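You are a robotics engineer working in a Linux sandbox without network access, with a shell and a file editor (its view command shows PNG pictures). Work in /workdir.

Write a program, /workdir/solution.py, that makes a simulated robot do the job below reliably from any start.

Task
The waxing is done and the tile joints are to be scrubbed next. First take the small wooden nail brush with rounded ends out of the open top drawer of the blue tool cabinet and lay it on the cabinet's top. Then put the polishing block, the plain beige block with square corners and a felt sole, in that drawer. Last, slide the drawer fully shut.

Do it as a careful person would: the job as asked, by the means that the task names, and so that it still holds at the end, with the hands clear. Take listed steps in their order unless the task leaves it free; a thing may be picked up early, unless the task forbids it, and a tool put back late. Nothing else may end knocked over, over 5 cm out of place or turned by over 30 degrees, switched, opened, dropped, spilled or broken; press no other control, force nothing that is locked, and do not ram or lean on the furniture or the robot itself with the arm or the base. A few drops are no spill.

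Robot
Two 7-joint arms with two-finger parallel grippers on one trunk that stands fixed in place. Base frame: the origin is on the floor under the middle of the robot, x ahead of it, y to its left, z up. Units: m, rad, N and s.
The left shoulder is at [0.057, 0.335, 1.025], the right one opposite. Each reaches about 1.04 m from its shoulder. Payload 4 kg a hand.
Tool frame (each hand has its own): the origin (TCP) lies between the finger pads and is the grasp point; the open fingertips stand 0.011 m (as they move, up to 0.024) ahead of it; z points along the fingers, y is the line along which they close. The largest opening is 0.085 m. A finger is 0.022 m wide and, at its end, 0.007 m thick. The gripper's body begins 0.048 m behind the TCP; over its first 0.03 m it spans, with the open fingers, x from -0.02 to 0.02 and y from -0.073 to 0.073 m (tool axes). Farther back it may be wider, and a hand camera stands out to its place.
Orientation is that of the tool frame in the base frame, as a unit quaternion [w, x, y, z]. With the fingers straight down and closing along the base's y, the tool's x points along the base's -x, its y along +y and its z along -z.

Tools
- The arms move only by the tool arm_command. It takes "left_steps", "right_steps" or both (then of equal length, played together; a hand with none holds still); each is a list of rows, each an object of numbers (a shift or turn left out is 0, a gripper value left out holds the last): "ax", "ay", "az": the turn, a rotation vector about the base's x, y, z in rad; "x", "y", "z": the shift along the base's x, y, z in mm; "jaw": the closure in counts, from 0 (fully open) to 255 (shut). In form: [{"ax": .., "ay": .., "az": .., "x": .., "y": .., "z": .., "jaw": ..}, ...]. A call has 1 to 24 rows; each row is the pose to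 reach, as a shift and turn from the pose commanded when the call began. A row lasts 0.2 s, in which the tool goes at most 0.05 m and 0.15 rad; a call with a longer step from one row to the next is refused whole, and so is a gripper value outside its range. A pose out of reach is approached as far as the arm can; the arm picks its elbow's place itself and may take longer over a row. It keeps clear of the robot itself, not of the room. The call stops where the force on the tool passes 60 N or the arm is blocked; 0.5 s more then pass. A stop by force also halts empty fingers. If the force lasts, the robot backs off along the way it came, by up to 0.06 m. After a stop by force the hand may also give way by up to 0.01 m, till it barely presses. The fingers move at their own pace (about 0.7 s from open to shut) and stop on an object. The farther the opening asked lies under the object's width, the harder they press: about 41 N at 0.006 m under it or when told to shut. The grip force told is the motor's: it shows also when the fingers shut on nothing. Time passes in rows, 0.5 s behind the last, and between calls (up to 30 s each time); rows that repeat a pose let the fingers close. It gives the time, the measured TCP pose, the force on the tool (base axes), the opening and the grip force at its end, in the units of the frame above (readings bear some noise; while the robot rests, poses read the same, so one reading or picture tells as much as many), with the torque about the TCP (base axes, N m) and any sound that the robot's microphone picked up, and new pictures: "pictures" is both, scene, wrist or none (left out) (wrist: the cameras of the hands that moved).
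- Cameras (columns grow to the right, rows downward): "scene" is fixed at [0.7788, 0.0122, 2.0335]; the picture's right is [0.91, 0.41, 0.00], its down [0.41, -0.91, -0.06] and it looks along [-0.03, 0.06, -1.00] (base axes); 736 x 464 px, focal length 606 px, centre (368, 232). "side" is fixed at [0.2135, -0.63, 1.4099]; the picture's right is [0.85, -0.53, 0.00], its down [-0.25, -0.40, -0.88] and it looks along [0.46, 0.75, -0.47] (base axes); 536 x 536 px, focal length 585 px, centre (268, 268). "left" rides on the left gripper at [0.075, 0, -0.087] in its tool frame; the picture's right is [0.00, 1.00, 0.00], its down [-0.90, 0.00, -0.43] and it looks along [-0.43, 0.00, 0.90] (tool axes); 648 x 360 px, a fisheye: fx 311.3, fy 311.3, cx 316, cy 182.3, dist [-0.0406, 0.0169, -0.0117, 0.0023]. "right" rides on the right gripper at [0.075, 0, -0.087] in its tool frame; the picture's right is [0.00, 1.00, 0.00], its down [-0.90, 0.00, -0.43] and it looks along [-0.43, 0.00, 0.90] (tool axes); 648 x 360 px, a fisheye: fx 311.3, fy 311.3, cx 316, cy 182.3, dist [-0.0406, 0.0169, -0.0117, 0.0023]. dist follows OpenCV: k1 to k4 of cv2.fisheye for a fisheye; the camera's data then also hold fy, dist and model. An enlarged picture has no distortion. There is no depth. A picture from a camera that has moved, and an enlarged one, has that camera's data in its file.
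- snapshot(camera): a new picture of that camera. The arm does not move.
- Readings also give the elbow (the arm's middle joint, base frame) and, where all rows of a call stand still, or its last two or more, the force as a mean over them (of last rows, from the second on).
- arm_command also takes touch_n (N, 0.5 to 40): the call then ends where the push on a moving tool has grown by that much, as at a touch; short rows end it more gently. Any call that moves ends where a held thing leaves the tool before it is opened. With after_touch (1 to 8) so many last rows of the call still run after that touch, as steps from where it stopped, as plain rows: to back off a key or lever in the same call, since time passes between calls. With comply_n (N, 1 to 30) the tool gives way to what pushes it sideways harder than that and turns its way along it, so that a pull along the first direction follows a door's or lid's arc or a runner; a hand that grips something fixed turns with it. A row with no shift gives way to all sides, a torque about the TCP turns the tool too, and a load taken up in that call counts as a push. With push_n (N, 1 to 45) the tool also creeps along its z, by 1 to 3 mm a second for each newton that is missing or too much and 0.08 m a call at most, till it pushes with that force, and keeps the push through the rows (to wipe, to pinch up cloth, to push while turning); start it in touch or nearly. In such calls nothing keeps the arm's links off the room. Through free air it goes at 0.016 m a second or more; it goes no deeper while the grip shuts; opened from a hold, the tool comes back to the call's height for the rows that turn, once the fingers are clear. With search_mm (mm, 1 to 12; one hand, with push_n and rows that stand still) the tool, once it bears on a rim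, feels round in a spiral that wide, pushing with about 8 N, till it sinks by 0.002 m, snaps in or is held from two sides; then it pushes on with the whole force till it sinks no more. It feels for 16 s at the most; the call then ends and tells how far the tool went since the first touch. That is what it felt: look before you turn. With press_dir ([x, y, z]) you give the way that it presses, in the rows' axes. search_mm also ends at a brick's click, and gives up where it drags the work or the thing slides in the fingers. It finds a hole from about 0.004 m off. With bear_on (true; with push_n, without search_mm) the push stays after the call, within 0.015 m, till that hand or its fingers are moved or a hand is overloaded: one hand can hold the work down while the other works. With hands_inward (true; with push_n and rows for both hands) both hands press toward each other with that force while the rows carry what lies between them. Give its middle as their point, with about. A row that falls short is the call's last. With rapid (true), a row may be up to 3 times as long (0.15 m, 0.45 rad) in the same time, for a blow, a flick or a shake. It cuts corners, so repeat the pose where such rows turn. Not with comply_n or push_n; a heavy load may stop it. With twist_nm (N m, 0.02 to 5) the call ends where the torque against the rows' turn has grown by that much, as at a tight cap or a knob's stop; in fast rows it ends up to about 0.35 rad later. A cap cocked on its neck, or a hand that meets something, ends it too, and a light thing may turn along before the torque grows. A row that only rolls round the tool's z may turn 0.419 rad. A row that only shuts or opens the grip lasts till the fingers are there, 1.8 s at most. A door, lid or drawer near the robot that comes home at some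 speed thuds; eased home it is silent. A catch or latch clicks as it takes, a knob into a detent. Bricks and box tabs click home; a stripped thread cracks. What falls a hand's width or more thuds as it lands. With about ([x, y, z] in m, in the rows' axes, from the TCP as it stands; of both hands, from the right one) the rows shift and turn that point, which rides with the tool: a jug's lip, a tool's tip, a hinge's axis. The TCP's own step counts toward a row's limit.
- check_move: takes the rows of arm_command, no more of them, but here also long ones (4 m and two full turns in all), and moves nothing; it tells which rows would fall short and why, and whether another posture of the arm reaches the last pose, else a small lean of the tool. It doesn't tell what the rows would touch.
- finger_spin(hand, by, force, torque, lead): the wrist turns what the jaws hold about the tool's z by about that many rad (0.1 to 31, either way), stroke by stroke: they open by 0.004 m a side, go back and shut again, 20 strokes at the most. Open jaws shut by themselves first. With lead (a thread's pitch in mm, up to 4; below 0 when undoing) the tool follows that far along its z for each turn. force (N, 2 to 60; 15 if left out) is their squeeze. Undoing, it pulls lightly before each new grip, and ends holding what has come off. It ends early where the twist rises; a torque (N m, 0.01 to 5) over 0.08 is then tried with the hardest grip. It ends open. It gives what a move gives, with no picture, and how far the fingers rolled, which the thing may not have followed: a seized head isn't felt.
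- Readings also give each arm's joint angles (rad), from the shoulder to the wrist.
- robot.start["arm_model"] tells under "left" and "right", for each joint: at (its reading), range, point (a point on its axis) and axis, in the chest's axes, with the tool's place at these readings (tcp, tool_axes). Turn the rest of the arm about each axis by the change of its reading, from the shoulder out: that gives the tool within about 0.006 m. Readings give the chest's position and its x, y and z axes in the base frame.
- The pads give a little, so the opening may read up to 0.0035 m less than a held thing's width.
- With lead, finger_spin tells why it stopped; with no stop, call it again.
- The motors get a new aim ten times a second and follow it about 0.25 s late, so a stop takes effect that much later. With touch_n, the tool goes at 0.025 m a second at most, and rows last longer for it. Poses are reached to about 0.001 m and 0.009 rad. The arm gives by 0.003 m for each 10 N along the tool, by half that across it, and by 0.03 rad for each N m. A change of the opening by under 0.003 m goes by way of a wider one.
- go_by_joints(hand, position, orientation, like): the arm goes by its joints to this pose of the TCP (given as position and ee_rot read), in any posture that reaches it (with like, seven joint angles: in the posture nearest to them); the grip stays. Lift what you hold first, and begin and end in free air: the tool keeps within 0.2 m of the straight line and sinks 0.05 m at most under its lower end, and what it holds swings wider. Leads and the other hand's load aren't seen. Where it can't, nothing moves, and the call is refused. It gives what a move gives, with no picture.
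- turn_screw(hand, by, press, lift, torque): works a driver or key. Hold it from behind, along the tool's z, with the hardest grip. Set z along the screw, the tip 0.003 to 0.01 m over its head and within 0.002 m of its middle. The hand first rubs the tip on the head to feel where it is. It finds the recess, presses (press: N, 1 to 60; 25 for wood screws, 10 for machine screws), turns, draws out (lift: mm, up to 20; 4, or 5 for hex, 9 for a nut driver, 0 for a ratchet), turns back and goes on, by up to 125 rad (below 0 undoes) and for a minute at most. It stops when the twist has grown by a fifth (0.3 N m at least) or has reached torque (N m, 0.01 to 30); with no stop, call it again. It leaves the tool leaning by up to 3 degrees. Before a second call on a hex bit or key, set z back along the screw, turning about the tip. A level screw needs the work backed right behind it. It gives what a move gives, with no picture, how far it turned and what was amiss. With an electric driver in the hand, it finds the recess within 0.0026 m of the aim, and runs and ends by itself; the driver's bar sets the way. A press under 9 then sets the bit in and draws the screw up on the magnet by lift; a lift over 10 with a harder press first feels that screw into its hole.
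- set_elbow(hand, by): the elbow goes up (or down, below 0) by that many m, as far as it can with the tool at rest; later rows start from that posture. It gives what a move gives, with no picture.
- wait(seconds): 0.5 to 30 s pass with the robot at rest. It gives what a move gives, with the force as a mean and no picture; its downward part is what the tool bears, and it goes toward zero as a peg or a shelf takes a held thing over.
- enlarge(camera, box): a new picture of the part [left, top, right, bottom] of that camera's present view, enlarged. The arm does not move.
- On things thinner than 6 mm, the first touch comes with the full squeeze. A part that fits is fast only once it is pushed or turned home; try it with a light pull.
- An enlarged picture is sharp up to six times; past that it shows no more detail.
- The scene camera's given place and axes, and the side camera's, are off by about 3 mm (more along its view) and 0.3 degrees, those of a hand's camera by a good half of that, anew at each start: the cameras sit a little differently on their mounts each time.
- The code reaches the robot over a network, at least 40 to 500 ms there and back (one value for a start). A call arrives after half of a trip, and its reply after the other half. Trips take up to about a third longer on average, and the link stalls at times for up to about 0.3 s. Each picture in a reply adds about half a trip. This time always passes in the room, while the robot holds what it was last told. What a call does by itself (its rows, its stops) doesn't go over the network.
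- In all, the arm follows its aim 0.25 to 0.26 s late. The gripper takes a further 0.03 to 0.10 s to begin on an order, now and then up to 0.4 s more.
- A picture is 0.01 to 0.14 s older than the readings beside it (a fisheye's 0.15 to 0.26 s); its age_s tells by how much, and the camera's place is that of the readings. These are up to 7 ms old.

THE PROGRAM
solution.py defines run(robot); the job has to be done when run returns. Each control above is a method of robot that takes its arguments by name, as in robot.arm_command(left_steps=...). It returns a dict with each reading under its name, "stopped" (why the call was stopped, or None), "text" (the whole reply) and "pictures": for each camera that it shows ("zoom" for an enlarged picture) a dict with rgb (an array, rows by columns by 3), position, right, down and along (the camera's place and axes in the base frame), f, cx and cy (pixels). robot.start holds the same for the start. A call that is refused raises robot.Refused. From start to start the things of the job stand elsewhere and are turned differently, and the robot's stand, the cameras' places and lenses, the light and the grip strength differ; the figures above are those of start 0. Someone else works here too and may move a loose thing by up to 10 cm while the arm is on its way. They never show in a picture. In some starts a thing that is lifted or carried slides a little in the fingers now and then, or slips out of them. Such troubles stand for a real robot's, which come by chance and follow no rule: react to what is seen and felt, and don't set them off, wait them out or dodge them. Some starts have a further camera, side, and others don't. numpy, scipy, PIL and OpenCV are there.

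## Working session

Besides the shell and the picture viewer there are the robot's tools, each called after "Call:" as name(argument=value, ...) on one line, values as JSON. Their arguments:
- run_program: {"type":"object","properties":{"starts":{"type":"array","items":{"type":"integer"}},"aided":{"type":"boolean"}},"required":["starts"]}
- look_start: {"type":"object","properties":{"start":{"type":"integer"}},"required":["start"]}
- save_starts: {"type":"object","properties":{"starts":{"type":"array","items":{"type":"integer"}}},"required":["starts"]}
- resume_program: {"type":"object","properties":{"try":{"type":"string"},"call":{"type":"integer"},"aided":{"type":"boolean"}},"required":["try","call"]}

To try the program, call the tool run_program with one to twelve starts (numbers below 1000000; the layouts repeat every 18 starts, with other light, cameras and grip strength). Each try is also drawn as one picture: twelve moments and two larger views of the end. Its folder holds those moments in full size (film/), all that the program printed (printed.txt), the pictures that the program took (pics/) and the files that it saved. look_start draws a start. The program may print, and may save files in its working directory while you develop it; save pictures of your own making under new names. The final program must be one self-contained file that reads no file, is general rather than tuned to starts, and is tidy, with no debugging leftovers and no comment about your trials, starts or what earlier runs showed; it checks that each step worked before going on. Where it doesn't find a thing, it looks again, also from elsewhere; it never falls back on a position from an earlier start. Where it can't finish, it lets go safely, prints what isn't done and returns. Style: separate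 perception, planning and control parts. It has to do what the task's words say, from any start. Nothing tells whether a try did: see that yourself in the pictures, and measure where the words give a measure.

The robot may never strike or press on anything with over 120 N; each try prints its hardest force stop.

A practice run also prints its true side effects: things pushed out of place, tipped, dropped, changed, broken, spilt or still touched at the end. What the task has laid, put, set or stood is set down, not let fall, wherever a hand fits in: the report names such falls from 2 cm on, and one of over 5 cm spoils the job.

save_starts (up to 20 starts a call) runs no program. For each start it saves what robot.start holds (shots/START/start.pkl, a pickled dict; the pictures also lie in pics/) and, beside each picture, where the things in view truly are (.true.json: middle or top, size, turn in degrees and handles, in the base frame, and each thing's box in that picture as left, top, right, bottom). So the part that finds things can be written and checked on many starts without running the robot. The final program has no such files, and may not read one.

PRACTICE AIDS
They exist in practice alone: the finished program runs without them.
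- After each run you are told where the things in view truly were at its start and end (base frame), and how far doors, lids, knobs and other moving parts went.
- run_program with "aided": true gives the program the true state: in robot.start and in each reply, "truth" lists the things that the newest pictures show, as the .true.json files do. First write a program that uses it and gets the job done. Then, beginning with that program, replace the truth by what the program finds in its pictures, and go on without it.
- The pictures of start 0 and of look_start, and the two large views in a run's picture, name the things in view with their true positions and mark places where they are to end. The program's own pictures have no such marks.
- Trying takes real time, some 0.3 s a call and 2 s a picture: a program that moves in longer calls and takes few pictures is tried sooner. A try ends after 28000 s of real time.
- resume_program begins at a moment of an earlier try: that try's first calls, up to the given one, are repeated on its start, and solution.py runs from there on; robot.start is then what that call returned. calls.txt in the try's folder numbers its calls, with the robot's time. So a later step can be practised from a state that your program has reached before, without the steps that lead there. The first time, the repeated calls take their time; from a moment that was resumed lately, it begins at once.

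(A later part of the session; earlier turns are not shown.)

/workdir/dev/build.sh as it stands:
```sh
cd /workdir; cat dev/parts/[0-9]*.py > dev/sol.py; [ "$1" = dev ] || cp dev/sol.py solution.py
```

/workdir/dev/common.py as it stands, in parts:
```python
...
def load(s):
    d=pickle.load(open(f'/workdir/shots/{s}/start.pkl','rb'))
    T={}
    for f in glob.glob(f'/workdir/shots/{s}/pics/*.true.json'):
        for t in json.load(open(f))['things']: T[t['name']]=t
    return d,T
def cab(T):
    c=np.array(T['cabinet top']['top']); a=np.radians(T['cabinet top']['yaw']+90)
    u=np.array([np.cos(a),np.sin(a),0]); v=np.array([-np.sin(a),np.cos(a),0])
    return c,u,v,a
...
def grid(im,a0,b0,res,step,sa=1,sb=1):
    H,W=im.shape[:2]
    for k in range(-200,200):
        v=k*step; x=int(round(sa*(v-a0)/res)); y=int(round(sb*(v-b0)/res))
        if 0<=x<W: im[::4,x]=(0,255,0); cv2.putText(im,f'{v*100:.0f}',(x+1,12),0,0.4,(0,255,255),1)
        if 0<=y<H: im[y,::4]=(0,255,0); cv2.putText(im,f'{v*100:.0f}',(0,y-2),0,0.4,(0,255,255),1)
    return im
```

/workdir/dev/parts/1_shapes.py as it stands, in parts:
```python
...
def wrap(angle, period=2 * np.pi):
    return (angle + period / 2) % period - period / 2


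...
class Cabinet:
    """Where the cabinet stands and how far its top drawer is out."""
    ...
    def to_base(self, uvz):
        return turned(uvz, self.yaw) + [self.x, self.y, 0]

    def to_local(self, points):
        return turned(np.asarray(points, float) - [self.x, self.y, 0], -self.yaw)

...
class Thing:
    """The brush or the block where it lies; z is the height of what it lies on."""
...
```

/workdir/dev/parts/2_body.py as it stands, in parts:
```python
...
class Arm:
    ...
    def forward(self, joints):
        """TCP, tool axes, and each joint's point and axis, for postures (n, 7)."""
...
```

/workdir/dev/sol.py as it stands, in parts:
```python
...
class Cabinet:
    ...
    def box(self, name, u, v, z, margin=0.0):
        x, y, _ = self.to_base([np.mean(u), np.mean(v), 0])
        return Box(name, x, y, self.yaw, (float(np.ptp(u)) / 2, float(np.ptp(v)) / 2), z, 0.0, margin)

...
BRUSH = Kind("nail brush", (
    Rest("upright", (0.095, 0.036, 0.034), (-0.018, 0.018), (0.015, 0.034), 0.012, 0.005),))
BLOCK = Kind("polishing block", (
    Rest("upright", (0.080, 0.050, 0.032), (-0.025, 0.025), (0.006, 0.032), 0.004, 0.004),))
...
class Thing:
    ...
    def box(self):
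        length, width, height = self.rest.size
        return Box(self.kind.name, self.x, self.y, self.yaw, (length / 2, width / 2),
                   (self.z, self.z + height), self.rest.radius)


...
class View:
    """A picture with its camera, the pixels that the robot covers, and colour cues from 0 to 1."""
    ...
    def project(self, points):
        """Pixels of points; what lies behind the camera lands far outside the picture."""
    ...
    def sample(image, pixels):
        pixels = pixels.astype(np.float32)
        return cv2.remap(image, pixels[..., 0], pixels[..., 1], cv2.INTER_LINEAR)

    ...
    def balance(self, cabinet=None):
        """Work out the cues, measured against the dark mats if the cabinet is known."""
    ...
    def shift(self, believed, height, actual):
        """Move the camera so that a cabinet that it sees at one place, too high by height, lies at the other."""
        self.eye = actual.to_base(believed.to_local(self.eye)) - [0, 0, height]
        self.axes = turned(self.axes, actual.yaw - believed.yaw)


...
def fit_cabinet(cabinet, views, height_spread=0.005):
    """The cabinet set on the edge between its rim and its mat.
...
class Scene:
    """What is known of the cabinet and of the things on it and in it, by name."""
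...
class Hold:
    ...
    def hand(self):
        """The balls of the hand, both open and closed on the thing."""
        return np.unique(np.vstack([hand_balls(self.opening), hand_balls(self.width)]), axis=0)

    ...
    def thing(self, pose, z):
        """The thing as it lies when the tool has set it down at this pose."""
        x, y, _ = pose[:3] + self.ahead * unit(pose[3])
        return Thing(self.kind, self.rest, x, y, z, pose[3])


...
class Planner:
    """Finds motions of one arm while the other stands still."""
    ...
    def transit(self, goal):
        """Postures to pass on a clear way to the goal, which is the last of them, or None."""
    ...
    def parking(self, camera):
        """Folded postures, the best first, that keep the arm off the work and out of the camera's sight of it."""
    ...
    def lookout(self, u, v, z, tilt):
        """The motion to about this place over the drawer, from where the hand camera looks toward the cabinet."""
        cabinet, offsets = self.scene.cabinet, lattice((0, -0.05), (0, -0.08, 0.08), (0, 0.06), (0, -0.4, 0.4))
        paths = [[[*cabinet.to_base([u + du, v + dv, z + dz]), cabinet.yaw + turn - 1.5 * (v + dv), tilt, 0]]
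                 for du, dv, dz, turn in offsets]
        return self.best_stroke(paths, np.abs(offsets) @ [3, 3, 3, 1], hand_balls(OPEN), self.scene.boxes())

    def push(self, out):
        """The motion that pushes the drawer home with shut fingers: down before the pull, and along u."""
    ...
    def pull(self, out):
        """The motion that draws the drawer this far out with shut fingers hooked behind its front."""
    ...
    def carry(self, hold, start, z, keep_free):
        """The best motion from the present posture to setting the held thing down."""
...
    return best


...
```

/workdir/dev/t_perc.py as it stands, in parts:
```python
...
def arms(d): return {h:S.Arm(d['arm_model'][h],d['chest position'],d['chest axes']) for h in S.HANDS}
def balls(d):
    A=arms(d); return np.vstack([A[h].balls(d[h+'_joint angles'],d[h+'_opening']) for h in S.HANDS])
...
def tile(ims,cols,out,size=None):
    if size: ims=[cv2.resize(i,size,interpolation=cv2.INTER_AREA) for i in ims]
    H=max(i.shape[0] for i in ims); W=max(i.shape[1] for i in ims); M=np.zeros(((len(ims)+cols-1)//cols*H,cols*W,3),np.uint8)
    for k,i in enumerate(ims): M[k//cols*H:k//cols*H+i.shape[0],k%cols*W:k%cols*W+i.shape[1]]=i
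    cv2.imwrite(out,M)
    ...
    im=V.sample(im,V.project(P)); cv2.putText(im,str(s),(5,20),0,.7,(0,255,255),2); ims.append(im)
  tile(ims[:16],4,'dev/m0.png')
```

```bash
        cost = (crowding(tool_clearance(hand_balls(OPEN), poses, boxes), 0.025, 0.05) + crowding(way, 0.004, 0.02)
                + 0.3 * self.reach_cost(poses) + 0.05 * np.arange(len(poses)))
        return poses[cost.argmin()] if np.isfinite(cost.min()) else None

    def pick(self, thing, options, z, keep_free, bound=np.inf):
        """The best way to take a thing and set it down at the height z, or None if none costs less than the bound."""
        grasps, nears, figures, cost = options
        grasps, nears = self.unwound(grasps), self.unwound(nears)
        nears[:, 3] = grasps[:, 3]
        cost = cost + np.maximum(self.reach_cost(grasps), self.reach_cost(nears))
        order = np.argsort(cost)[:np.isfinite(cost).sum()]
        _, firsts = np.unique(np.round(grasps[order, 3:], 2), axis=0, return_index=True)
        order = order[np.sort(firsts)][:250]
        if not len(order):
            return None
        boxes = self.scene.boxes(thing.kind)
        holds = [Hold(thing.kind, thing.rest, *figures[k]) for k in order]
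        ease = self.posture_cost(self.postures(grasps[order]).reshape(-1, 7), boxes).reshape(len(order), -1).min(1)
        room = np.array([self.places(hold, z, keep_free)[1].min(initial=np.inf) if np.isfinite(each) else np.inf
                         for hold, each in zip(holds, ease)])
        least, best = cost[order] + ease + room, None
        for rank in np.argsort(least)[:30]:
            if least[rank] + 0.5 >= bound:
                break
            k, hold = order[rank], holds[rank]
            lifted = tool_clearance(hold.balls(), np.linspace(grasps[k], nears[k], 4),
                                    [box for box in boxes if box.name not in SUPPORTS]).min()
            total = cost[k] + crowding(lifted, -0.002, 0.008)
            if total + room[rank] >= bound:
                continue
            for path, way in self.carries(hold, nears[k], z, keep_free, 2):
                standoff = self.standoff(path[1], hold)
                if standoff is None or total + way >= bound:
                    continue
                approach = [standoff, path[1], nears[k], grasps[k]]
                motion = self.motion([*approach, *path], boxes)
                if total + way + motion.cost < bound:
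                    bound = total + way + motion.cost
                    best = Pick(thing, hold, replace(motion, path=np.array(approach)), path, bound)
                    break
        return best


def plan_pick(planners, thing, z, keep_free=()):
    """The best way for either hand to take a thing and set it down at the height z, or None."""
    options, best = grasp_options(thing, planners[0].scene.boxes(thing.kind)), None
    for planner in sorted(planners, key=lambda each: np.linalg.norm(each.arm.shoulder - thing.foot)):
        best = planner.pick(thing, options, z, keep_free, best.cost if best else np.inf) or best
    return best


def swept_low(pick):
    """The balls of the hand and the thing that pass low over the top during a pick."""
    poses = along_path([pick.approach.path[-1], *pick.carry[:3]], 0.02)
    balls = np.vstack([pick.hold.hand(), pick.hold.balls()])
    centres = placed(balls, poses[:, :3], tool_axes(poses)).reshape(-1, 3)
    balls = np.column_stack([centres, np.resize(balls[:, 3], len(centres))])
    return balls[balls[:, 2] - balls[:, 3] < MAT_Z + 0.048]


E
python - <<'E'
p='/workdir/dev/parts/1_shapes.py'; s=open(p).read()
s=s.replace("from dataclasses import dataclass, replace","from dataclasses import dataclass, field, replace"); open(p,'w').write(s)
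p='/workdir/dev/parts/2_body.py'; s=open(p).read()
s=s.replace("""        self.radii = np.concatenate([[radius] * count for _, _, count, radius in self.LINKS])
""","""        self.radii = np.concatenate([[radius] * count for _, _, count, radius in self.LINKS])
        self.signs = np.sign(self.forward(np.zeros((1, 7)))[3][0, :, 2])
""")
s=s.replace("""        signs = np.sign(self.forward(joints[:1])[3][0, :, 2])
""","").replace("= signs[2 * k] * heading","= self.signs[2 * k] * heading").replace("= signs[6] *","= self.signs[6] *")
s=s.replace('''    def follow(self, joints''','''    def hull(self, joints):
        """A few large balls that hold the whole arm in one posture."""
        tcp, axes, points, _ = self.forward(np.array([joints], float))
        hand = np.array([(0, 0, -0.035, 0.08), (0.02, 0, -0.125, 0.095)])
        links = np.column_stack([self.link_balls(points)[0], self.radii])[1::2]
        return np.vstack([links, np.column_stack([placed(hand, tcp[0], axes[0]), hand[:, 3]])])

    def follow(self, joints''')
open(p,'w').write(s)
p='/workdir/dev/parts/4_planning.py'; s=open(p).read()
s=s.replace("""corner[:3] -= 0.005 * unit(self.unwound([*corner[:3], 0, 0, 0])[3] * 0 + np.arctan2(*(corner[:2] - self.arm.shoulder[:2])[::-1]))""","corner[:3] -= 0.005 * unit(self.arm.bearing(corner))")
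s=s.replace("outward = np.arctan2(poses[..., 1] - self.arm.shoulder[1], poses[..., 0] - self.arm.shoulder[0])","outward = self.arm.bearing(poses)")
s=s.replace("yaws = np.arctan2(*(feet - self.arm.shoulder)[:, 1::-1].T) + turn","yaws = self.arm.bearing(feet) + turn")
open(p,'w').write(s)
p='/workdir/dev/parts/2_body.py'; s=open(p).read()
s=s.replace('''    def stretch(self, poses):''','''    def bearing(self, points):
        """The direction, about z, in which points lie from the shoulder."""
        return np.arctan2(points[..., 1] - self.shoulder[1], points[..., 0] - self.shoulder[0])

    def stretch(self, poses):''')
open(p,'w').write(s)
E
cat > dev/mkscenes.py <<'E'
# perceived scenes for offline planner tests -> dev/scenes.pkl (plain data)
from t_perc import *
out={}
for s in range(18):
    cl={}
    for s2 in [k for k in allstarts() if k%18==s]:
        d,T=load(s2); c,u,v,a=cab(T); B=balls(d)
        V=S.View(d['pictures']['scene'],B); C=S.locate_cabinet([V],[S.View(d['pictures'][h],B) for h in S.HANDS])
        V.balance(C); C,dz,m,vis=S.fit_cabinet(C,[V]); true=S.Cabinet(c[0],c[1],a,.25); V.shift(C,dz,true)
        things=[S.Thing(k,k.rests[0],*T[n]['centre'][:2],z,np.radians(T[n]['yaw'])) for k,n,z in((S.BRUSH,'nail brush',S.FLOOR_Z),(S.BLOCK,'felt polishing block',S.MAT_Z))]
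        f=S.find_clutter(true,[V],{},things)
        print(s,s2,f'{vis:.2f}',{n:(np.round(true.to_local([b.x,b.y,0])[:2]*1000).astype(int).tolist(),round(np.degrees(S.wrap(b.yaw-a,np.pi)))) for n,b in f.items()})
        if not cl or vis>cl[0]: cl=(vis,f)
    out[s]=dict(cab=(c[0],c[1],a,.25),things=[(t.x,t.y,t.z,t.yaw) for t in things],clutter={n:(b.x,b.y,b.yaw) for n,b in cl[1].items()})
pickle.dump(out,open('dev/scenes.pkl','wb'))
E
sh dev/build.sh dev; python dev/mkscenes.py
```

```text
0 0 0.96 {'card': ([-126, 165], -89), 'tin': ([-108, -15], 0), 'hand brush': ([-6, -249], 2), 'ink pad': ([-3, 96], 88), 'bottle': ([131, -52], -49), 'stamp': ([12, 210], 84)}
0 18 0.69 {'card': ([-126, 165], -89), 'tin': ([-108, -15], 0), 'hand brush': ([-9, -246], 2), 'ink pad': ([-3, 93], 88), 'bottle': ([113, -59], -88), 'stamp': ([12, 210], -88)}
0 108 1.00 {'card': ([-129, 165], -89), 'tin': ([-108, -15], 0), 'hand brush': ([-9, -246], 2), 'ink pad': ([-3, 93], 88), 'bottle': ([111, -57], 89), 'stamp': ([9, 216], -88)}
1 1 1.00 {'card': ([-129, 234], -89), 'tin': ([-108, 54], 0), 'hand brush': ([-6, -249], 2), 'ink pad': ([-3, 168], 88), 'bottle': ([110, 11], 88), 'stamp': ([12, 282], 84)}
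1 19 1.00 {'card': ([-126, 234], -89), 'tin': ([-108, 54], 0), 'hand brush': ([-6, -246], 2), 'ink pad': ([0, 159], 88), 'bottle': ([112, 13], 87), 'stamp': ([12, 285], -88)}
1 109 1.00 {'card': ([-126, 234], -89), 'tin': ([-108, 54], 0), 'hand brush': ([-6, -246], 2), 'ink pad': ([0, 159], 88), 'bottle': ([120, 1], 82), 'stamp': ([12, 285], -88)}
2 2 1.00 {'card': ([-63, 201], -89), 'tin': ([-42, 18], 0), 'hand brush': ([-6, -249], 2), 'ink pad': ([60, 126], -82), 'bottle': ([180, -24], -81), 'stamp': ([75, 246], 84)}
2 20 0.81 {'card': ([-63, 198], -89), 'tin': ([-42, 18], 0), 'hand brush': ([-9, -249], 2), 'ink pad': ([60, 129], 88), 'bottle': ([179, -24], -80), 'stamp': ([78, 246], 84)}
2 110 1.00 {'card': ([-63, 201], -89), 'tin': ([-42, 21], 0), 'hand brush': ([-3, -246], 2), 'ink pad': ([63, 123], 88), 'bottle': ([180, -23], 88), 'stamp': ([75, 252], -88)}
3 3 0.63 {'card': ([-78, 198], -89), 'tin': ([-57, 21], 0), 'hand brush': ([-9, -246], 3), 'ink pad': ([48, 129], 88), 'stamp': ([63, 246], 84)}
3 21 1.00 {'card': ([-78, 201], -89), 'tin': ([-57, 21], 0), 'hand brush': ([-9, -246], 2), 'ink pad': ([45, 132], 88), 'bottle': ([160, -20], 89), 'stamp': ([60, 252], -88)}
3 111 1.00 {'card': ([-78, 201], -89), 'tin': ([-57, 21], 0), 'hand brush': ([-6, -249], 2), 'ink pad': ([45, 138], 88), 'bottle': ([162, -20], -90), 'stamp': ([60, 249], -88)}
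4 4 0.69 {'card': ([-171, 201], -89), 'tin': ([-153, 18], 0), 'hand brush': ([-9, -246], 3), 'ink pad': ([-48, 129], 88), 'bottle': ([81, -24], 84), 'stamp': ([-33, 246], 84)}
4 22 1.00 {'card': ([-174, 201], -89), 'tin': ([-153, 21], 0), 'hand brush': ([-6, -246], 2), 'ink pad': ([-45, 123], 88), 'bottle': ([69, -23], 87), 'stamp': ([-33, 252], -88)}
4 112 0.94 {'card': ([-171, 201], -89), 'tin': ([-153, 21], 0), 'hand brush': ([-9, -249], 0), 'ink pad': ([-48, 129], 88), 'bottle': ([66, -22], 90), 'stamp': ([-33, 249], 84)}
5 5 1.00 {'card': ([-126, 123], -89), 'tin': ([-108, -57], 0), 'hand brush': ([-6, -246], 2), 'ink pad': ([-3, 48], 88), 'bottle': ([116, -105], 86), 'stamp': ([12, 174], -88)}
5 23 0.83 {'card': ([-126, 123], -89), 'tin': ([-108, -57], 0), 'hand brush': ([-12, -249], 2), 'ink pad': ([-3, 51], 88), 'bottle': ([113, -101], 89), 'stamp': ([12, 171], 84)}
5 113 1.00 {'card': ([-129, 120], -89), 'tin': ([-108, -60], 0), 'hand brush': ([-6, -249], 2), 'ink pad': ([-6, 45], -82), 'bottle': ([112, -102], 88), 'stamp': ([12, 171], 84)}
6 6 0.89 {'card': ([-126, 150], -89), 'tin': ([-108, -27], 0), 'hand brush': ([-9, -252], 0), 'ink pad': ([-3, 81], 88), 'bottle': ([110, -75], -88), 'stamp': ([12, 198], 84)}
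6 24 1.00 {'card': ([-126, 153], -89), 'tin': ([-108, -27], 0), 'hand brush': ([-6, -249], 2), 'ink pad': ([-3, 87], -82), 'bottle': ([113, -72], 85), 'stamp': ([12, 201], -88)}
6 114 0.96 {'card': ([-126, 153], -89), 'tin': ([-108, -30], 0), 'hand brush': ([-6, -249], 2), 'ink pad': ([-3, 81], 88), 'bottle': ([125, -73], 63), 'stamp': ([12, 198], 84)}
7 7 0.85 {'card': ([-66, 201], -89), 'tin': ([-48, 21], 0), 'hand brush': ([-12, -249], 2), 'ink pad': ([57, 129], 88), 'bottle': ([173, -23], -84), 'stamp': ([69, 249], -88)}
7 25 0.88 {'card': ([-66, 201], -89), 'tin': ([-48, 21], 0), 'hand brush': ([-6, -249], -2), 'ink pad': ([57, 132], 88), 'bottle': ([176, -17], -86), 'stamp': ([72, 249], 84)}
7 115 1.00 {'card': ([-69, 201], -89), 'tin': ([-48, 18], 0), 'hand brush': ([-6, -249], 2), 'ink pad': ([54, 138], 88), 'bottle': ([171, -19], 88), 'stamp': ([72, 252], -88)}
8 8 1.00 {'card': ([-78, 201], -89), 'tin': ([-60, 21], 0), 'hand brush': ([-6, -249], 2), 'ink pad': ([45, 135], -82), 'bottle': ([175, -29], 80), 'stamp': ([60, 249], -88)}
8 26 0.98 {'card': ([-78, 201], -89), 'tin': ([-60, 21], 0), 'hand brush': ([-6, -249], -2), 'ink pad': ([45, 129], 88), 'bottle': ([159, -23], -90), 'stamp': ([60, 249], 84)}
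8 116 1.00 {'card': ([-78, 201], -89), 'tin': ([-60, 21], 0), 'hand brush': ([-6, -249], 2), 'ink pad': ([45, 126], -82), 'bottle': ([168, -30], 80), 'stamp': ([60, 249], -88)}
9 9 1.00 {'card': ([-75, 201], -89), 'tin': ([-57, 21], 0), 'hand brush': ([-6, -249], 2), 'ink pad': ([48, 126], -82), 'bottle': ([176, -23], -87), 'stamp': ([63, 249], 84)}
9 27 1.00 {'card': ([-78, 198], -89), 'tin': ([-57, 18], 0), 'hand brush': ([-6, -252], -2), 'ink pad': ([48, 132], 88), 'bottle': ([161, -28], -86), 'stamp': ([60, 243], -88)}
9 117 1.00 {'card': ([-75, 201], -89), 'tin': ([-57, 21], 0), 'hand brush': ([-9, -246], 2), 'ink pad': ([48, 132], 88), 'bottle': ([162, -20], 89), 'stamp': ([60, 252], -88)}
10 10 1.00 {'card': ([-129, 132], -89), 'tin': ([-108, -48], 0), 'hand brush': ([-6, -249], 2), 'ink pad': ([-3, 54], 88), 'bottle': ([119, -112], -63), 'stamp': ([12, 183], -88)}
10 28 1.00 {'card': ([-126, 132], -89), 'tin': ([-108, -48], 0), 'hand brush': ([-6, -246], 2), 'ink pad': ([-3, 69], 88), 'bottle': ([119, -112], -62), 'stamp': ([12, 183], -88)}
10 100 1.00 {'card': ([-126, 132], -89), 'tin': ([-108, -48], 0), 'hand brush': ([-6, -246], 2), 'ink pad': ([-3, 54], 88), 'bottle': ([111, -86], 87), 'stamp': ([12, 183], -88)}
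11 11 0.88 {'card': ([-126, 123], -89), 'tin': ([-108, -57], 0), 'hand brush': ([-9, -249], 2), 'ink pad': ([-3, 51], 88), 'bottle': ([111, -99], -87), 'stamp': ([9, 171], -88)}
11 29 0.70 {'card': ([-126, 123], -89), 'tin': ([-108, -57], 0), 'hand brush': ([-9, -246], 3), 'ink pad': ([-3, 54], 88), 'bottle': ([114, -92], 86), 'stamp': ([12, 168], -88)}
11 101 0.88 {'card': ([-126, 123], -89), 'tin': ([-108, -57], 0), 'hand brush': ([-9, -249], 2), 'ink pad': ([-3, 54], 88), 'bottle': ([111, -99], -88), 'stamp': ([12, 171], 84)}
12 12 0.70 {'card': ([-159, 198], -89), 'tin': ([-138, 21], 0), 'hand brush': ([-9, -246], 3), 'ink pad': ([-33, 129], 88), 'bottle': ([83, -21], -89), 'stamp': ([-18, 246], -88)}
12 30 0.72 {'card': ([126, -18], 87), 'tin': ([-138, 21], 0), 'hand brush': ([-9, -246], 3), 'ink pad': ([-33, 129], 88), 'bottle': ([-157, 184], -63), 'stamp': ([-18, 246], 84)}
12 102 1.00 {'card': ([-159, 201], -89), 'tin': ([-138, 21], 0), 'hand brush': ([-9, -246], 2), 'ink pad': ([-33, 123], 88), 'bottle': ([80, -21], 88), 'stamp': ([-21, 249], -88)}
13 13 1.00 {'card': ([-69, 201], -89), 'tin': ([-51, 18], 0), 'hand brush': ([-6, -246], 2), 'ink pad': ([54, 123], 88), 'bottle': ([168, -19], 89), 'stamp': ([69, 252], -88)}
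13 31 1.00 {'card': ([-69, 201], -89), 'tin': ([-51, 21], 0), 'hand brush': ([-9, -246], 2), 'ink pad': ([54, 129], 88), 'bottle': ([168, -20], 90), 'stamp': ([66, 252], -88)}
13 103 1.00 {'card': ([-69, 201], -89), 'tin': ([-51, 21], 0), 'hand brush': ([-6, -249], 0), 'ink pad': ([54, 129], 88), 'bottle': ([169, -21], 86), 'stamp': ([69, 249], 76)}
14 14 1.00 {'card': ([-126, 249], -89), 'tin': ([-108, 69], 0), 'hand brush': ([-9, -246], 2), 'ink pad': ([-3, 177], 88), 'bottle': ([111, 29], 88), 'stamp': ([12, 300], -88)}
14 32 1.00 {'card': ([-129, 249], -89), 'tin': ([-108, 66], 0), 'hand brush': ([-6, -246], 2), 'ink pad': ([-3, 171], 88), 'bottle': ([110, 27], 88), 'stamp': ([12, 297], -88)}
14 104 1.00 {'card': ([-129, 249], -89), 'tin': ([-108, 69], 0), 'hand brush': ([-9, -249], 2), 'ink pad': ([-6, 177], 88), 'bottle': ([112, 27], 85), 'stamp': ([12, 294], 84)}
15 15 1.00 {'card': ([-129, 138], -89), 'tin': ([-108, -42], 0), 'hand brush': ([-9, -249], -2), 'ink pad': ([-3, 69], 88), 'bottle': ([111, -85], 87), 'stamp': ([9, 183], 84)}
15 33 0.80 {'card': ([-126, 138], -89), 'tin': ([-108, -42], 0), 'hand brush': ([-9, -249], 2), 'ink pad': ([-3, 69], 88), 'bottle': ([112, -86], 90), 'stamp': ([12, 186], 84)}
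15 105 0.75 {'card': ([-126, 138], -89), 'tin': ([-108, -42], 0), 'hand brush': ([-9, -249], 2), 'ink pad': ([-3, 66], 88), 'bottle': ([114, -85], -88), 'stamp': ([12, 183], -88)}
16 16 0.92 {'card': ([-180, 201], -89), 'tin': ([-165, 21], 0), 'hand brush': ([-6, -249], -2), 'ink pad': ([-60, 129], 88), 'bottle': ([67, -5], -83), 'stamp': ([-45, 249], 84)}
16 34 0.75 {'card': ([-180, 198], -89), 'tin': ([-165, 18], 0), 'hand brush': ([-9, -249], 2), 'ink pad': ([-60, 129], 88), 'bottle': ([55, -21], 90), 'stamp': ([-45, 246], -88)}
16 106 0.96 {'card': ([-180, 198], -89), 'tin': ([-165, 21], 0), 'hand brush': ([-6, -249], 0), 'ink pad': ([-63, 129], 88), 'bottle': ([67, -12], -86), 'stamp': ([-45, 246], 84)}
17 17 0.94 {'card': ([-66, 201], -89), 'tin': ([-45, 21], 0), 'hand brush': ([-6, -249], 2), 'ink pad': ([57, 129], 88), 'bottle': ([173, -23], -82), 'stamp': ([72, 249], 84)}
17 35 0.90 {'card': ([-66, 201], -89), 'tin': ([-45, 21], 0), 'hand brush': ([-6, -249], 2), 'ink pad': ([57, 129], 88), 'bottle': ([173, -22], -83), 'stamp': ([69, 249], -88)}
17 107 0.91 {'card': ([-66, 201], -89), 'tin': ([-45, 18], 0), 'hand brush': ([-6, -249], 2), 'ink pad': ([57, 123], 88), 'bottle': ([170, -21], -85), 'stamp': ([69, 249], -88)}
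```

```bash
cd /workdir; cat > dev/t_plan.py <<'E'
from t_perc import *
from dataclasses import replace
np.set_printoptions(precision=2)
SC=pickle.load(open('/workdir/dev/scenes.pkl','rb'))
def scene_of(s):
    e=SC[s]; cabn=S.Cabinet(*e['cab']); items={i.name:i for i in S.CLUTTER}
    cl={n:items[n].box(*p) for n,p in e['clutter'].items()}
    c=cabn.to_local([cl['card'].x,cl['card'].y,0]); x,y,_=cabn.to_base(c+[.238,-.221,0]); cl['bottle']=items['bottle'].box(x,y,cabn.yaw+np.pi/2)
    th={k.name:S.Thing(k,k.rests[0],*p) for k,p in zip((S.BRUSH,S.BLOCK),e['things'])}
    return S.Scene(cabn,cl,th)
def desc(p,sc):
    if p is None: return 'NONE'
    g=p.approach.path[-1]; pl=p.carry[-1]; sk=np.degrees(S.wrap(g[3]-p.thing.yaw,np.pi))
    return f'{p.approach.hand[0]} c{p.cost:.1f} yaw{np.degrees(g[3]):.0f} sk{sk:.0f} t{np.degrees(g[4]):.0f} r{np.degrees(g[5]):.0f} ah{p.hold.ahead*1000:.0f} z{(g[2]-p.thing.z)*1000:.0f} o{p.hold.opening*1000:.0f} -> {np.round(sc.cabinet.to_local(pl[:3])[:2]*1000)} yaw{np.degrees(pl[3]):.0f} h{p.carry[1][2]:.3f} mc{p.approach.cost:.1f}'
def parked(s,sc,verbose=True):
    d,T=load(s); A=arms(d); J={h:np.array(d[h+'_joint angles']) for h in S.HANDS}; cam=np.array(d['pictures']['scene']['position'])
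    for h in S.HANDS:
        P=S.Planner(h,A,J,sc); ok=False
        for q in P.parking(cam):
            w=P.transit(q)
            if w is not None: J[h]=q; ok=True; break
        if verbose: print('   park',h,ok and len(w),J[h],A[h].forward(J[h][None])[0][0])
    return A,J
if __name__=='__main__':
  for s in [int(a) for a in sys.argv[1:]] or range(18):
    sc=scene_of(s); t=time.time(); print(s); A,J=parked(s,sc)
    PL=lambda: [S.Planner(h,A,J,sc) for h in S.HANDS]
    t1=time.time(); b=S.plan_pick(PL(),sc.things[S.BLOCK.name],S.FLOOR_Z); t2=time.time()
    print('   block',desc(b,sc),f'{t2-t1:.1f}s', b and S.Planner(b.approach.hand,A,J,sc).transit(b.approach.posture) is not None)
    r=S.plan_pick(PL(),sc.things[S.BRUSH.name],S.MAT_Z,S.swept_low(b) if b else ()); t3=time.time()
    print('   brush',desc(r,sc),f'{t3-t2:.1f}s', r and S.Planner(r.approach.hand,A,J,sc).transit(r.approach.posture) is not None)
    for name,f in (('look',lambda P:P.lookout(-.36,0,1.22,1.0)),('push',lambda P:P.push(.25)),('pull',lambda P:P.pull(.32))):
        ms=[f(P) for P in PL()]; print('  ',name,[(m.hand,round(m.cost,2),None if m.path is None else np.round(sc.cabinet.to_local(m.path[0,:3]),2).tolist()) for m in ms],end='')
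    print(f' {time.time()-t3:.1f}s')
E
sh dev/build.sh dev; python dev/t_plan.py
```

```text
0
   park left 1 [-1.6  -0.05  0.    1.07  0.    1.85  0.  ] [0.05 0.66 1.31]
   park right 1 [-0.6  -0.05  0.    1.62  0.    1.57  0.  ] [ 0.3  -0.49  1.14]
   block r c3.2 yaw55 sk-20 t30 r-18 ah4 z35 o85 -> [-303. -197.] yaw23 h1.031 mc0.1 0.8s True
   brush l c1.4 yaw-17 sk0 t15 r0 ah15 z40 o61 -> [-162.  284.] yaw4 h1.015 mc0.0 1.2s True
   look [('left', np.float64(0.05), [-0.36, 0.0, 1.22]), ('right', np.float64(0.03), [-0.36, 0.0, 1.22])]   push [('left', np.float64(0.05), [-0.56, 0.0, 1.03]), ('right', np.float64(0.04), [-0.56, 0.0, 1.03])]   pull [('left', np.float64(0.04), [-0.43, 0.0, 1.03]), ('right', np.float64(0.03), [-0.43, 0.0, 1.03])] 0.2s
1
   park left 1 [-1.4  -0.05  0.    1.07  0.    1.85  0.  ] [0.12 0.65 1.31]
   park right 1 [-0.4  -0.05  0.    1.62  0.    1.57  0.  ] [ 0.33 -0.44  1.14]
   block r c3.0 yaw34 sk-30 t53 r-9 ah6 z29 o85 -> [-304. -109.] yaw34 h1.023 mc0.7 0.7s True
   brush l c3.0 yaw-48 sk-10 t45 r0 ah6 z28 o71 -> [-8.  3.] yaw-32 h1.032 mc0.5 1.5s True
   look [('left', np.float64(0.04), [-0.36, 0.0, 1.22]), ('right', np.float64(0.03), [-0.36, 0.0, 1.22])]   push [('left', np.float64(0.15), [-0.56, 0.0, 1.03]), ('right', np.float64(0.03), [-0.56, 0.0, 1.03])]   pull [('left', np.float64(0.04), [-0.43, 0.0, 1.03]), ('right', np.float64(0.26), [-0.43, -0.08, 1.03])] 0.2s
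2
   park left 1 [-1.2  -0.05  0.    1.07  0.    1.85  0.  ] [0.18 0.64 1.31]
   park right 1 [-0.6  -0.05  0.    1.07  0.    1.85  0.  ] [ 0.33 -0.51  1.31]
   block l c1.6 yaw-51 sk0 t53 r0 ah18 z25 o85 -> [-311.  -62.] yaw-47 h1.017 mc0.4 1.9s True
   brush r c2.7 yaw131 sk-20 t45 r-9 ah19 z31 o71 -> [-170.   30.] yaw53 h1.029 mc0.3 2.0s True
   look [('left', np.float64(0.04), [-0.36, 0.0, 1.22]), ('right', np.float64(0.03), [-0.36, 0.0, 1.22])]   push [('left', np.float64(0.04), [-0.56, 0.0, 1.03]), ('right', np.float64(0.03), [-0.56, 0.0, 1.03])]   pull [('left', np.float64(0.03), [-0.43, 0.0, 1.03]), ('right', np.float64(0.36), [-0.43, -0.08, 1.03])] 0.2s
3
   park left 1 [-1.2  -0.05  0.    1.07  0.    1.85  0.  ] [0.18 0.64 1.31]
   park right 1 [-0.4  -0.05  0.    1.07  0.    1.85  0.  ] [ 0.36 -0.46  1.31]
   block l c0.9 yaw-16 sk-20 t38 r0 ah16 z27 o85 -> [-313. -157.] yaw-30 h1.037 mc0.1 1.2s True
   brush l c1.9 yaw62 sk-20 t53 r-9 ah20 z29 o71 -> [-163.  -33.] yaw-37 h1.042 mc0.1 1.4s True
   look [('left', np.float64(0.04), [-0.36, 0.0, 1.22]), ('right', np.float64(0.03), [-0.36, 0.0, 1.22])]   push [('left', np.float64(0.04), [-0.56, 0.0, 1.03]), ('right', np.float64(0.27), [-0.56, -0.08, 1.03])]   pull [('left', np.float64(0.03), [-0.43, 0.0, 1.03]), ('right', np.float64(0.35), [-0.43, -0.08, 1.03])] 0.2s
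4
   park left 1 [-1.6  -0.05  0.    1.07  0.    1.85  0.  ] [0.05 0.66 1.31]
   park right 1 [-0.6  -0.05  0.    1.62  0.    1.57  0.  ] [ 0.3  -0.49  1.14]
   block l c0.9 yaw2 sk0 t38 r0 ah5 z38 o75 -> [-303.  -58.] yaw-28 h1.048 mc0.0 1.4s True
   brush l c2.5 yaw-93 sk0 t45 r0 ah6 z28 o71 -> [-44. -12.] yaw-37 h1.040 mc0.2 1.8s True
   look [('left', np.float64(0.05), [-0.36, 0.0, 1.22]), ('right', np.float64(0.03), [-0.36, 0.0, 1.22])]   push [('left', np.float64(0.05), [-0.56, 0.0, 1.03]), ('right', np.float64(0.04), [-0.56, 0.0, 1.03])]   pull [('left', np.float64(0.04), [-0.43, 0.0, 1.03]), ('right', np.float64(0.03), [-0.43, 0.0, 1.03])] 0.2s
5
   park left 1 [-1.6  -0.05  0.    1.07  0.    1.85  0.  ] [0.05 0.66 1.31]
   park right 1 [-0.6  -0.05  0.    1.62  0.    1.57  0.  ] [ 0.3  -0.49  1.14]
   block r c3.0 yaw22 sk-30 t53 r0 ah6 z36 o85 -> [-305. -168.] yaw26 h1.056 mc0.7 0.5s True
   brush l c0.9 yaw-121 sk10 t22 r0 ah3 z29 o71 -> [-138.  255.] yaw2 h1.041 mc0.2 2.3s True
   look [('left', np.float64(0.05), [-0.36, 0.0, 1.22]), ('right', np.float64(0.03), [-0.36, 0.0, 1.22])]   push [('left', np.float64(0.05), [-0.56, 0.0, 1.03]), ('right', np.float64(0.04), [-0.56, 0.0, 1.03])]   pull [('left', np.float64(0.04), [-0.43, 0.0, 1.03]), ('right', np.float64(0.03), [-0.43, 0.0, 1.03])] 0.2s
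6
   park left 1 [-1.2  -0.05  0.    1.07  0.    1.85  0.  ] [0.18 0.64 1.31]
   park right 1 [-0.4  -0.05  0.    1.62  0.    1.57  0.  ] [ 0.33 -0.44  1.14]
   block NONE 0.2s None
   brush l c3.6 yaw-136 sk-10 t22 r9 ah28 z33 o71 -> [-163.  269.] yaw3 h1.045 mc1.0 2.8s True
   look [('left', np.float64(0.04), [-0.36, 0.0, 1.22]), ('right', np.float64(0.03), [-0.36, 0.0, 1.22])]   push [('left', np.float64(0.04), [-0.56, 0.0, 1.03]), ('right', np.float64(0.03), [-0.56, 0.0, 1.03])]   pull [('left', np.float64(0.03), [-0.43, 0.0, 1.03]), ('right', np.float64(0.26), [-0.43, -0.08, 1.03])] 0.2s
7
   park left 1 [-1.6  -0.05  0.    1.07  0.    1.85  0.  ] [0.05 0.66 1.31]
   park right 1 [-0.4  -0.05  0.    1.62  0.    1.57  0.  ] [ 0.33 -0.44  1.14]
   block r c4.7 yaw71 sk20 t22 r-18 ah3 z35 o85 -> [-302.  -92.] yaw30 h1.059 mc0.1 0.9s True
   brush l c0.6 yaw8 sk0 t38 r0 ah5 z29 o61 -> [-140.  -58.] yaw-21 h0.987 mc0.1 1.2s True
   look [('left', np.float64(0.05), [-0.36, 0.0, 1.22]), ('right', np.float64(0.03), [-0.36, 0.0, 1.22])]   push [('left', np.float64(0.05), [-0.56, 0.0, 1.03]), ('right', np.float64(0.03), [-0.56, 0.0, 1.03])]   pull [('left', np.float64(0.04), [-0.43, 0.0, 1.03]), ('right', np.float64(0.26), [-0.43, -0.08, 1.03])] 0.2s
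8
   park left 1 [-1.6  -0.05  0.    1.07  0.    1.85  0.  ] [0.05 0.66 1.31]
   park right 1 [-0.6  -0.05  0.    1.62  0.    1.57  0.  ] [ 0.3  -0.49  1.14]
   block r c2.6 yaw57 sk-10 t22 r-18 ah3 z35 o85 -> [-302.  -77.] yaw33 h1.031 mc0.0 1.0s True
   brush l c1.1 yaw-12 sk0 t22 r0 ah3 z29 o61 -> [-161.  122.] yaw-54 h1.041 mc0.0 1.3s True
   look [('left', np.float64(0.05), [-0.36, 0.0, 1.22]), ('right', np.float64(0.03), [-0.36, 0.0, 1.22])]   push [('left', np.float64(0.08), [-0.56, 0.0, 1.03]), ('right', np.float64(0.04), [-0.56, 0.0, 1.03])]   pull [('left', np.float64(0.04), [-0.43, 0.0, 1.03]), ('right', np.float64(0.03), [-0.43, 0.0, 1.03])] 0.2s
9
   park left 1 [-1.6  -0.05  0.    1.07  0.    1.85  0.  ] [0.05 0.66 1.31]
   park right 1 [-0.6  -0.05  0.    1.62  0.    1.57  0.  ] [ 0.3  -0.49  1.14]
   block r c1.9 yaw78 sk-20 t45 r0 ah17 z37 o85 -> [-312.  -10.] yaw38 h1.030 mc0.1 1.3s True
   brush l c2.3 yaw-145 sk30 t30 r9 ah4 z32 o71 -> [-139. -118.] yaw-26 h1.005 mc0.1 8.2s True
   look [('left', np.float64(0.05), [-0.36, 0.0, 1.22]), ('right', np.float64(0.03), [-0.36, 0.0, 1.22])]   push [('left', np.float64(0.05), [-0.56, 0.0, 1.03]), ('right', np.float64(0.04), [-0.56, 0.0, 1.03])]   pull [('left', np.float64(0.04), [-0.43, 0.0, 1.03]), ('right', np.float64(0.03), [-0.43, 0.0, 1.03])] 0.2s
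10
   park left 1 [-0.6  -0.05  0.    1.62  0.    1.57  0.  ] [0.3  0.49 1.14]
   park right 1 [ 0.6  -0.4   0.    1.97  0.    1.57  0.  ] [ 0.18 -0.24  1.1 ]
   block r c1.4 yaw29 sk10 t7 r0 ah1 z38 o85 -> [-323.  -76.] yaw35 h1.048 mc0.1 2.4s True
   brush r c1.1 yaw68 sk10 t22 r0 ah3 z29 o61 -> [ -17. -122.] yaw9 h1.041 mc0.2 2.0s True
   look [('left', np.float64(0.02), [-0.36, 0.0, 1.22]), ('right', np.float64(0.61), [-0.36, -0.08, 1.22])]   push [('left', np.float64(0.02), [-0.56, 0.0, 1.03]), ('right', np.float64(0.52), [-0.56, -0.16, 1.03])]   pull [('left', np.float64(0.02), [-0.43, 0.0, 1.03]), ('right', np.float64(0.27), [-0.43, -0.08, 1.03])] 0.3s
11
   park left 1 [-1.4  -0.05  0.    1.07  0.    1.85  0.  ] [0.12 0.65 1.31]
   park right 1 [-0.4  -0.05  0.    1.62  0.    1.57  0.  ] [ 0.33 -0.44  1.14]
   block l c4.3 yaw-17 sk-20 t38 r-9 ah5 z31 o75 -> [-303. -222.] yaw-36 h1.029 mc0.0 0.5s True
   brush l c0.8 yaw48 sk-10 t22 r0 ah3 z29 o71 -> [-138.  255.] yaw6 h1.041 mc0.0 2.9s True
   look [('left', np.float64(0.04), [-0.36, 0.0, 1.22]), ('right', np.float64(0.03), [-0.36, 0.0, 1.22])]   push [('left', np.float64(0.16), [-0.56, 0.0, 1.03]), ('right', np.float64(0.03), [-0.56, 0.0, 1.03])]   pull [('left', np.float64(0.04), [-0.43, 0.0, 1.03]), ('right', np.float64(0.26), [-0.43, -0.08, 1.03])] 0.2s
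12
   park left 1 [-1.2  -0.05  0.    1.07  0.    1.85  0.  ] [0.18 0.64 1.31]
   park right 1 [-0.4  -0.05  0.    1.62  0.    1.57  0.  ] [ 0.33 -0.44  1.14]
   block l c2.9 yaw-54 sk30 t60 r0 ah7 z24 o85 -> [-303. -175.] yaw-51 h1.016 mc0.9 1.0s True
   brush l c3.3 yaw-80 sk-0 t45 r0 ah6 z28 o61 -> [-33. -14.] yaw-13 h1.040 mc0.1 1.8s True
   look [('left', np.float64(0.04), [-0.36, 0.0, 1.22]), ('right', np.float64(0.03), [-0.36, 0.0, 1.22])]   push [('left', np.float64(0.04), [-0.56, 0.0, 1.03]), ('right', np.float64(0.27), [-0.56, -0.08, 1.03])]   pull [('left', np.float64(0.03), [-0.43, 0.0, 1.03]), ('right', np.float64(0.34), [-0.43, -0.08, 1.03])] 0.2s
13
   park left 1 [-1.4  -0.05  0.    1.07  0.    1.85  0.  ] [0.12 0.65 1.31]
   park right 1 [-0.4  -0.05  0.    1.62  0.    1.57  0.  ] [ 0.33 -0.44  1.14]
   block l c2.1 yaw-75 sk0 t38 r0 ah5 z38 o85 -> [-304.  -43.] yaw-22 h1.048 mc0.0 0.9s True
   brush l c0.6 yaw-61 sk0 t38 r0 ah5 z29 o71 -> [ -80. -118.] yaw-21 h1.041 mc0.0 1.6s True
   look [('left', np.float64(0.04), [-0.36, 0.0, 1.22]), ('right', np.float64(0.03), [-0.36, 0.0, 1.22])]   push [('left', np.float64(0.18), [-0.56, 0.0, 1.03]), ('right', np.float64(0.03), [-0.56, 0.0, 1.03])]   pull [('left', np.float64(0.04), [-0.43, 0.0, 1.03]), ('right', np.float64(0.26), [-0.43, -0.08, 1.03])] 0.2s
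14
   park left 1 [-1.6  -0.05  0.    1.07  0.    1.85  0.  ] [0.05 0.66 1.31]
   park right 1 [-0.6  -0.05  0.    1.62  0.    1.57  0.  ] [ 0.3  -0.49  1.14]
   block r c1.6 yaw13 sk10 t60 r0 ah7 z24 o85 -> [-303.  -51.] yaw55 h1.034 mc0.5 2.4s True
   brush l c1.5 yaw-35 sk0 t38 r0 ah5 z40 o61 -> [-162. -146.] yaw-49 h1.052 mc0.0 1.2s True
   look [('left', np.float64(0.05), [-0.36, 0.0, 1.22]), ('right', np.float64(0.03), [-0.36, 0.0, 1.22])]   push [('left', np.float64(0.05), [-0.56, 0.0, 1.03]), ('right', np.float64(0.04), [-0.56, 0.0, 1.03])]   pull [('left', np.float64(0.04), [-0.43, 0.0, 1.03]), ('right', np.float64(0.03), [-0.43, 0.0, 1.03])] 0.2s
15
   park left 1 [ 0.8  -0.4   0.    1.97  0.    1.57  0.  ] [0.16 0.22 1.1 ]
   park right 1 [ 0.   -0.05  0.    1.07  0.    1.85  0.  ] [ 0.39 -0.33  1.31]
   block l c2.9 yaw30 sk-20 t15 r-18 ah2 z35 o85 -> [-313.  -89.] yaw13 h1.048 mc0.0 0.6s True
   brush l c0.5 yaw97 sk-0 t0 r0 ah0 z28 o61 -> [-135.  270.] yaw58 h1.040 mc0.0 1.4s True
   look [('left', np.float64(0.03), [-0.36, -0.0, 1.22]), ('right', np.float64(0.67), [-0.36, -0.08, 1.22])]   push [('left', np.float64(0.52), [-0.56, -0.16, 1.03]), ('right', np.float64(1.12), [-0.57, -0.23, 1.02])]   pull [('left', np.float64(0.15), [-0.43, 0.0, 1.03]), ('right', inf, None)] 0.4s
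16
   park left 1 [-1.6  -0.05  0.    1.07  0.    1.85  0.  ] [0.05 0.66 1.31]
   park right 1 [-0.4  -0.05  0.    1.62  0.    1.57  0.  ] [ 0.33 -0.44  1.14]
   block l c3.9 yaw-40 sk30 t53 r9 ah6 z29 o85 -> [-305.  -28.] yaw-21 h1.023 mc1.0 0.9s True
   brush l c1.6 yaw-33 sk-10 t38 r0 ah5 z29 o71 -> [-56. -14.] yaw-14 h1.006 mc0.0 1.6s True
   look [('left', np.float64(0.04), [-0.36, 0.0, 1.22]), ('right', np.float64(0.03), [-0.36, 0.0, 1.22])]   push [('left', np.float64(0.15), [-0.56, 0.0, 1.03]), ('right', np.float64(0.03), [-0.56, 0.0, 1.03])]   pull [('left', np.float64(0.04), [-0.43, 0.0, 1.03]), ('right', np.float64(0.26), [-0.43, -0.08, 1.03])] 0.2s
17
   park left 1 [-0.   -0.05  0.    1.07  0.    1.85  0.  ] [0.39 0.33 1.31]
   park right 1 [ 0.   -0.4   0.    1.97  0.    1.57  0.  ] [ 0.21 -0.33  1.1 ]
   block r c3.1 yaw-152 sk0 t0 r9 ah11 z30 o75 -> [-326. -206.] yaw-15 h1.037 mc1.1 1.6s True
   brush r c0.4 yaw-51 sk0 t30 r0 ah4 z29 o71 -> [-149.  -93.] yaw-34 h1.041 mc0.1 1.1s True
   look [('left', np.float64(0.17), [-0.41, 0.0, 1.22]), ('right', np.float64(0.12), [-0.36, 0.0, 1.22])]   push [('left', np.float64(0.58), [-0.57, -0.08, 1.02]), ('right', np.float64(0.04), [-0.56, 0.0, 1.03])]   pull [('left', inf, None), ('right', np.float64(0.03), [-0.43, 0.0, 1.03])] 0.2s
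```

```bash
cd /workdir; cat > dev/t_hb.py <<'E'
from t_perc import *
ims=[]
for s in (0,6,11,15,17,10):
    d,T=load(s); c,u,v,a=cab(T); B=balls(d); true=S.Cabinet(c[0],c[1],a,.25)
    if s==0: print(T['hand brush'],T['felt polishing block'],T['nail brush'])
    V=S.View(d['pictures']['side'],B); V.balance(true); C,dz,m,vis=S.fit_cabinet(true,[V]); V.shift(C,dz,true)
    hv=true.to_local(T['hand brush']['centre'])
    us=np.arange(-.17,.17,.0006); zs=np.arange(1.07,.94,-.0006)
    P=true.to_base(np.stack(np.broadcast_arrays(us[None],hv[1],zs[:,None]),-1))
    im=V.sample(d['pictures']['side']['rgb'][:,:,::-1].copy(),V.project(P))
    grid(im,-.17,1.07,.0006,.02,1,-1); cv2.putText(im,f'{s} {hv.round(3)} eye {true.to_local(V.eye).round(2)}',(30,205),0,.5,(0,255,255),1); ims.append(im)
    V=S.View(d['pictures']['scene'],B); V.balance(true); C,dz,m,vis=S.fit_cabinet(true,[V]); V.shift(C,dz,true)
    vs=np.arange(-.185,-.315,-.0006)
    P=true.to_base(np.stack(np.broadcast_arrays(us[None],vs[:,None],1.0),-1))
    im=V.sample(d['pictures']['scene']['rgb'][:,:,::-1].copy(),V.project(P))
    grid(im,-.17,-.185,.0006,.02,1,-1); cv2.putText(im,f'eye {true.to_local(V.eye).round(2)}',(30,205),0,.5,(0,255,255),1); ims.append(im)
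tile(ims,2,'dev/m0.png')
E
python dev/t_hb.py
```

```text
Traceback (most recent call last):
  File "/workdir/dev/t_hb.py", line 5, in <module>
    if s==0: print(T['hand brush'],T['felt polishing block'],T['nail brush'])
                   ~^^^^^^^^^^^^^^
KeyError: 'hand brush'
```

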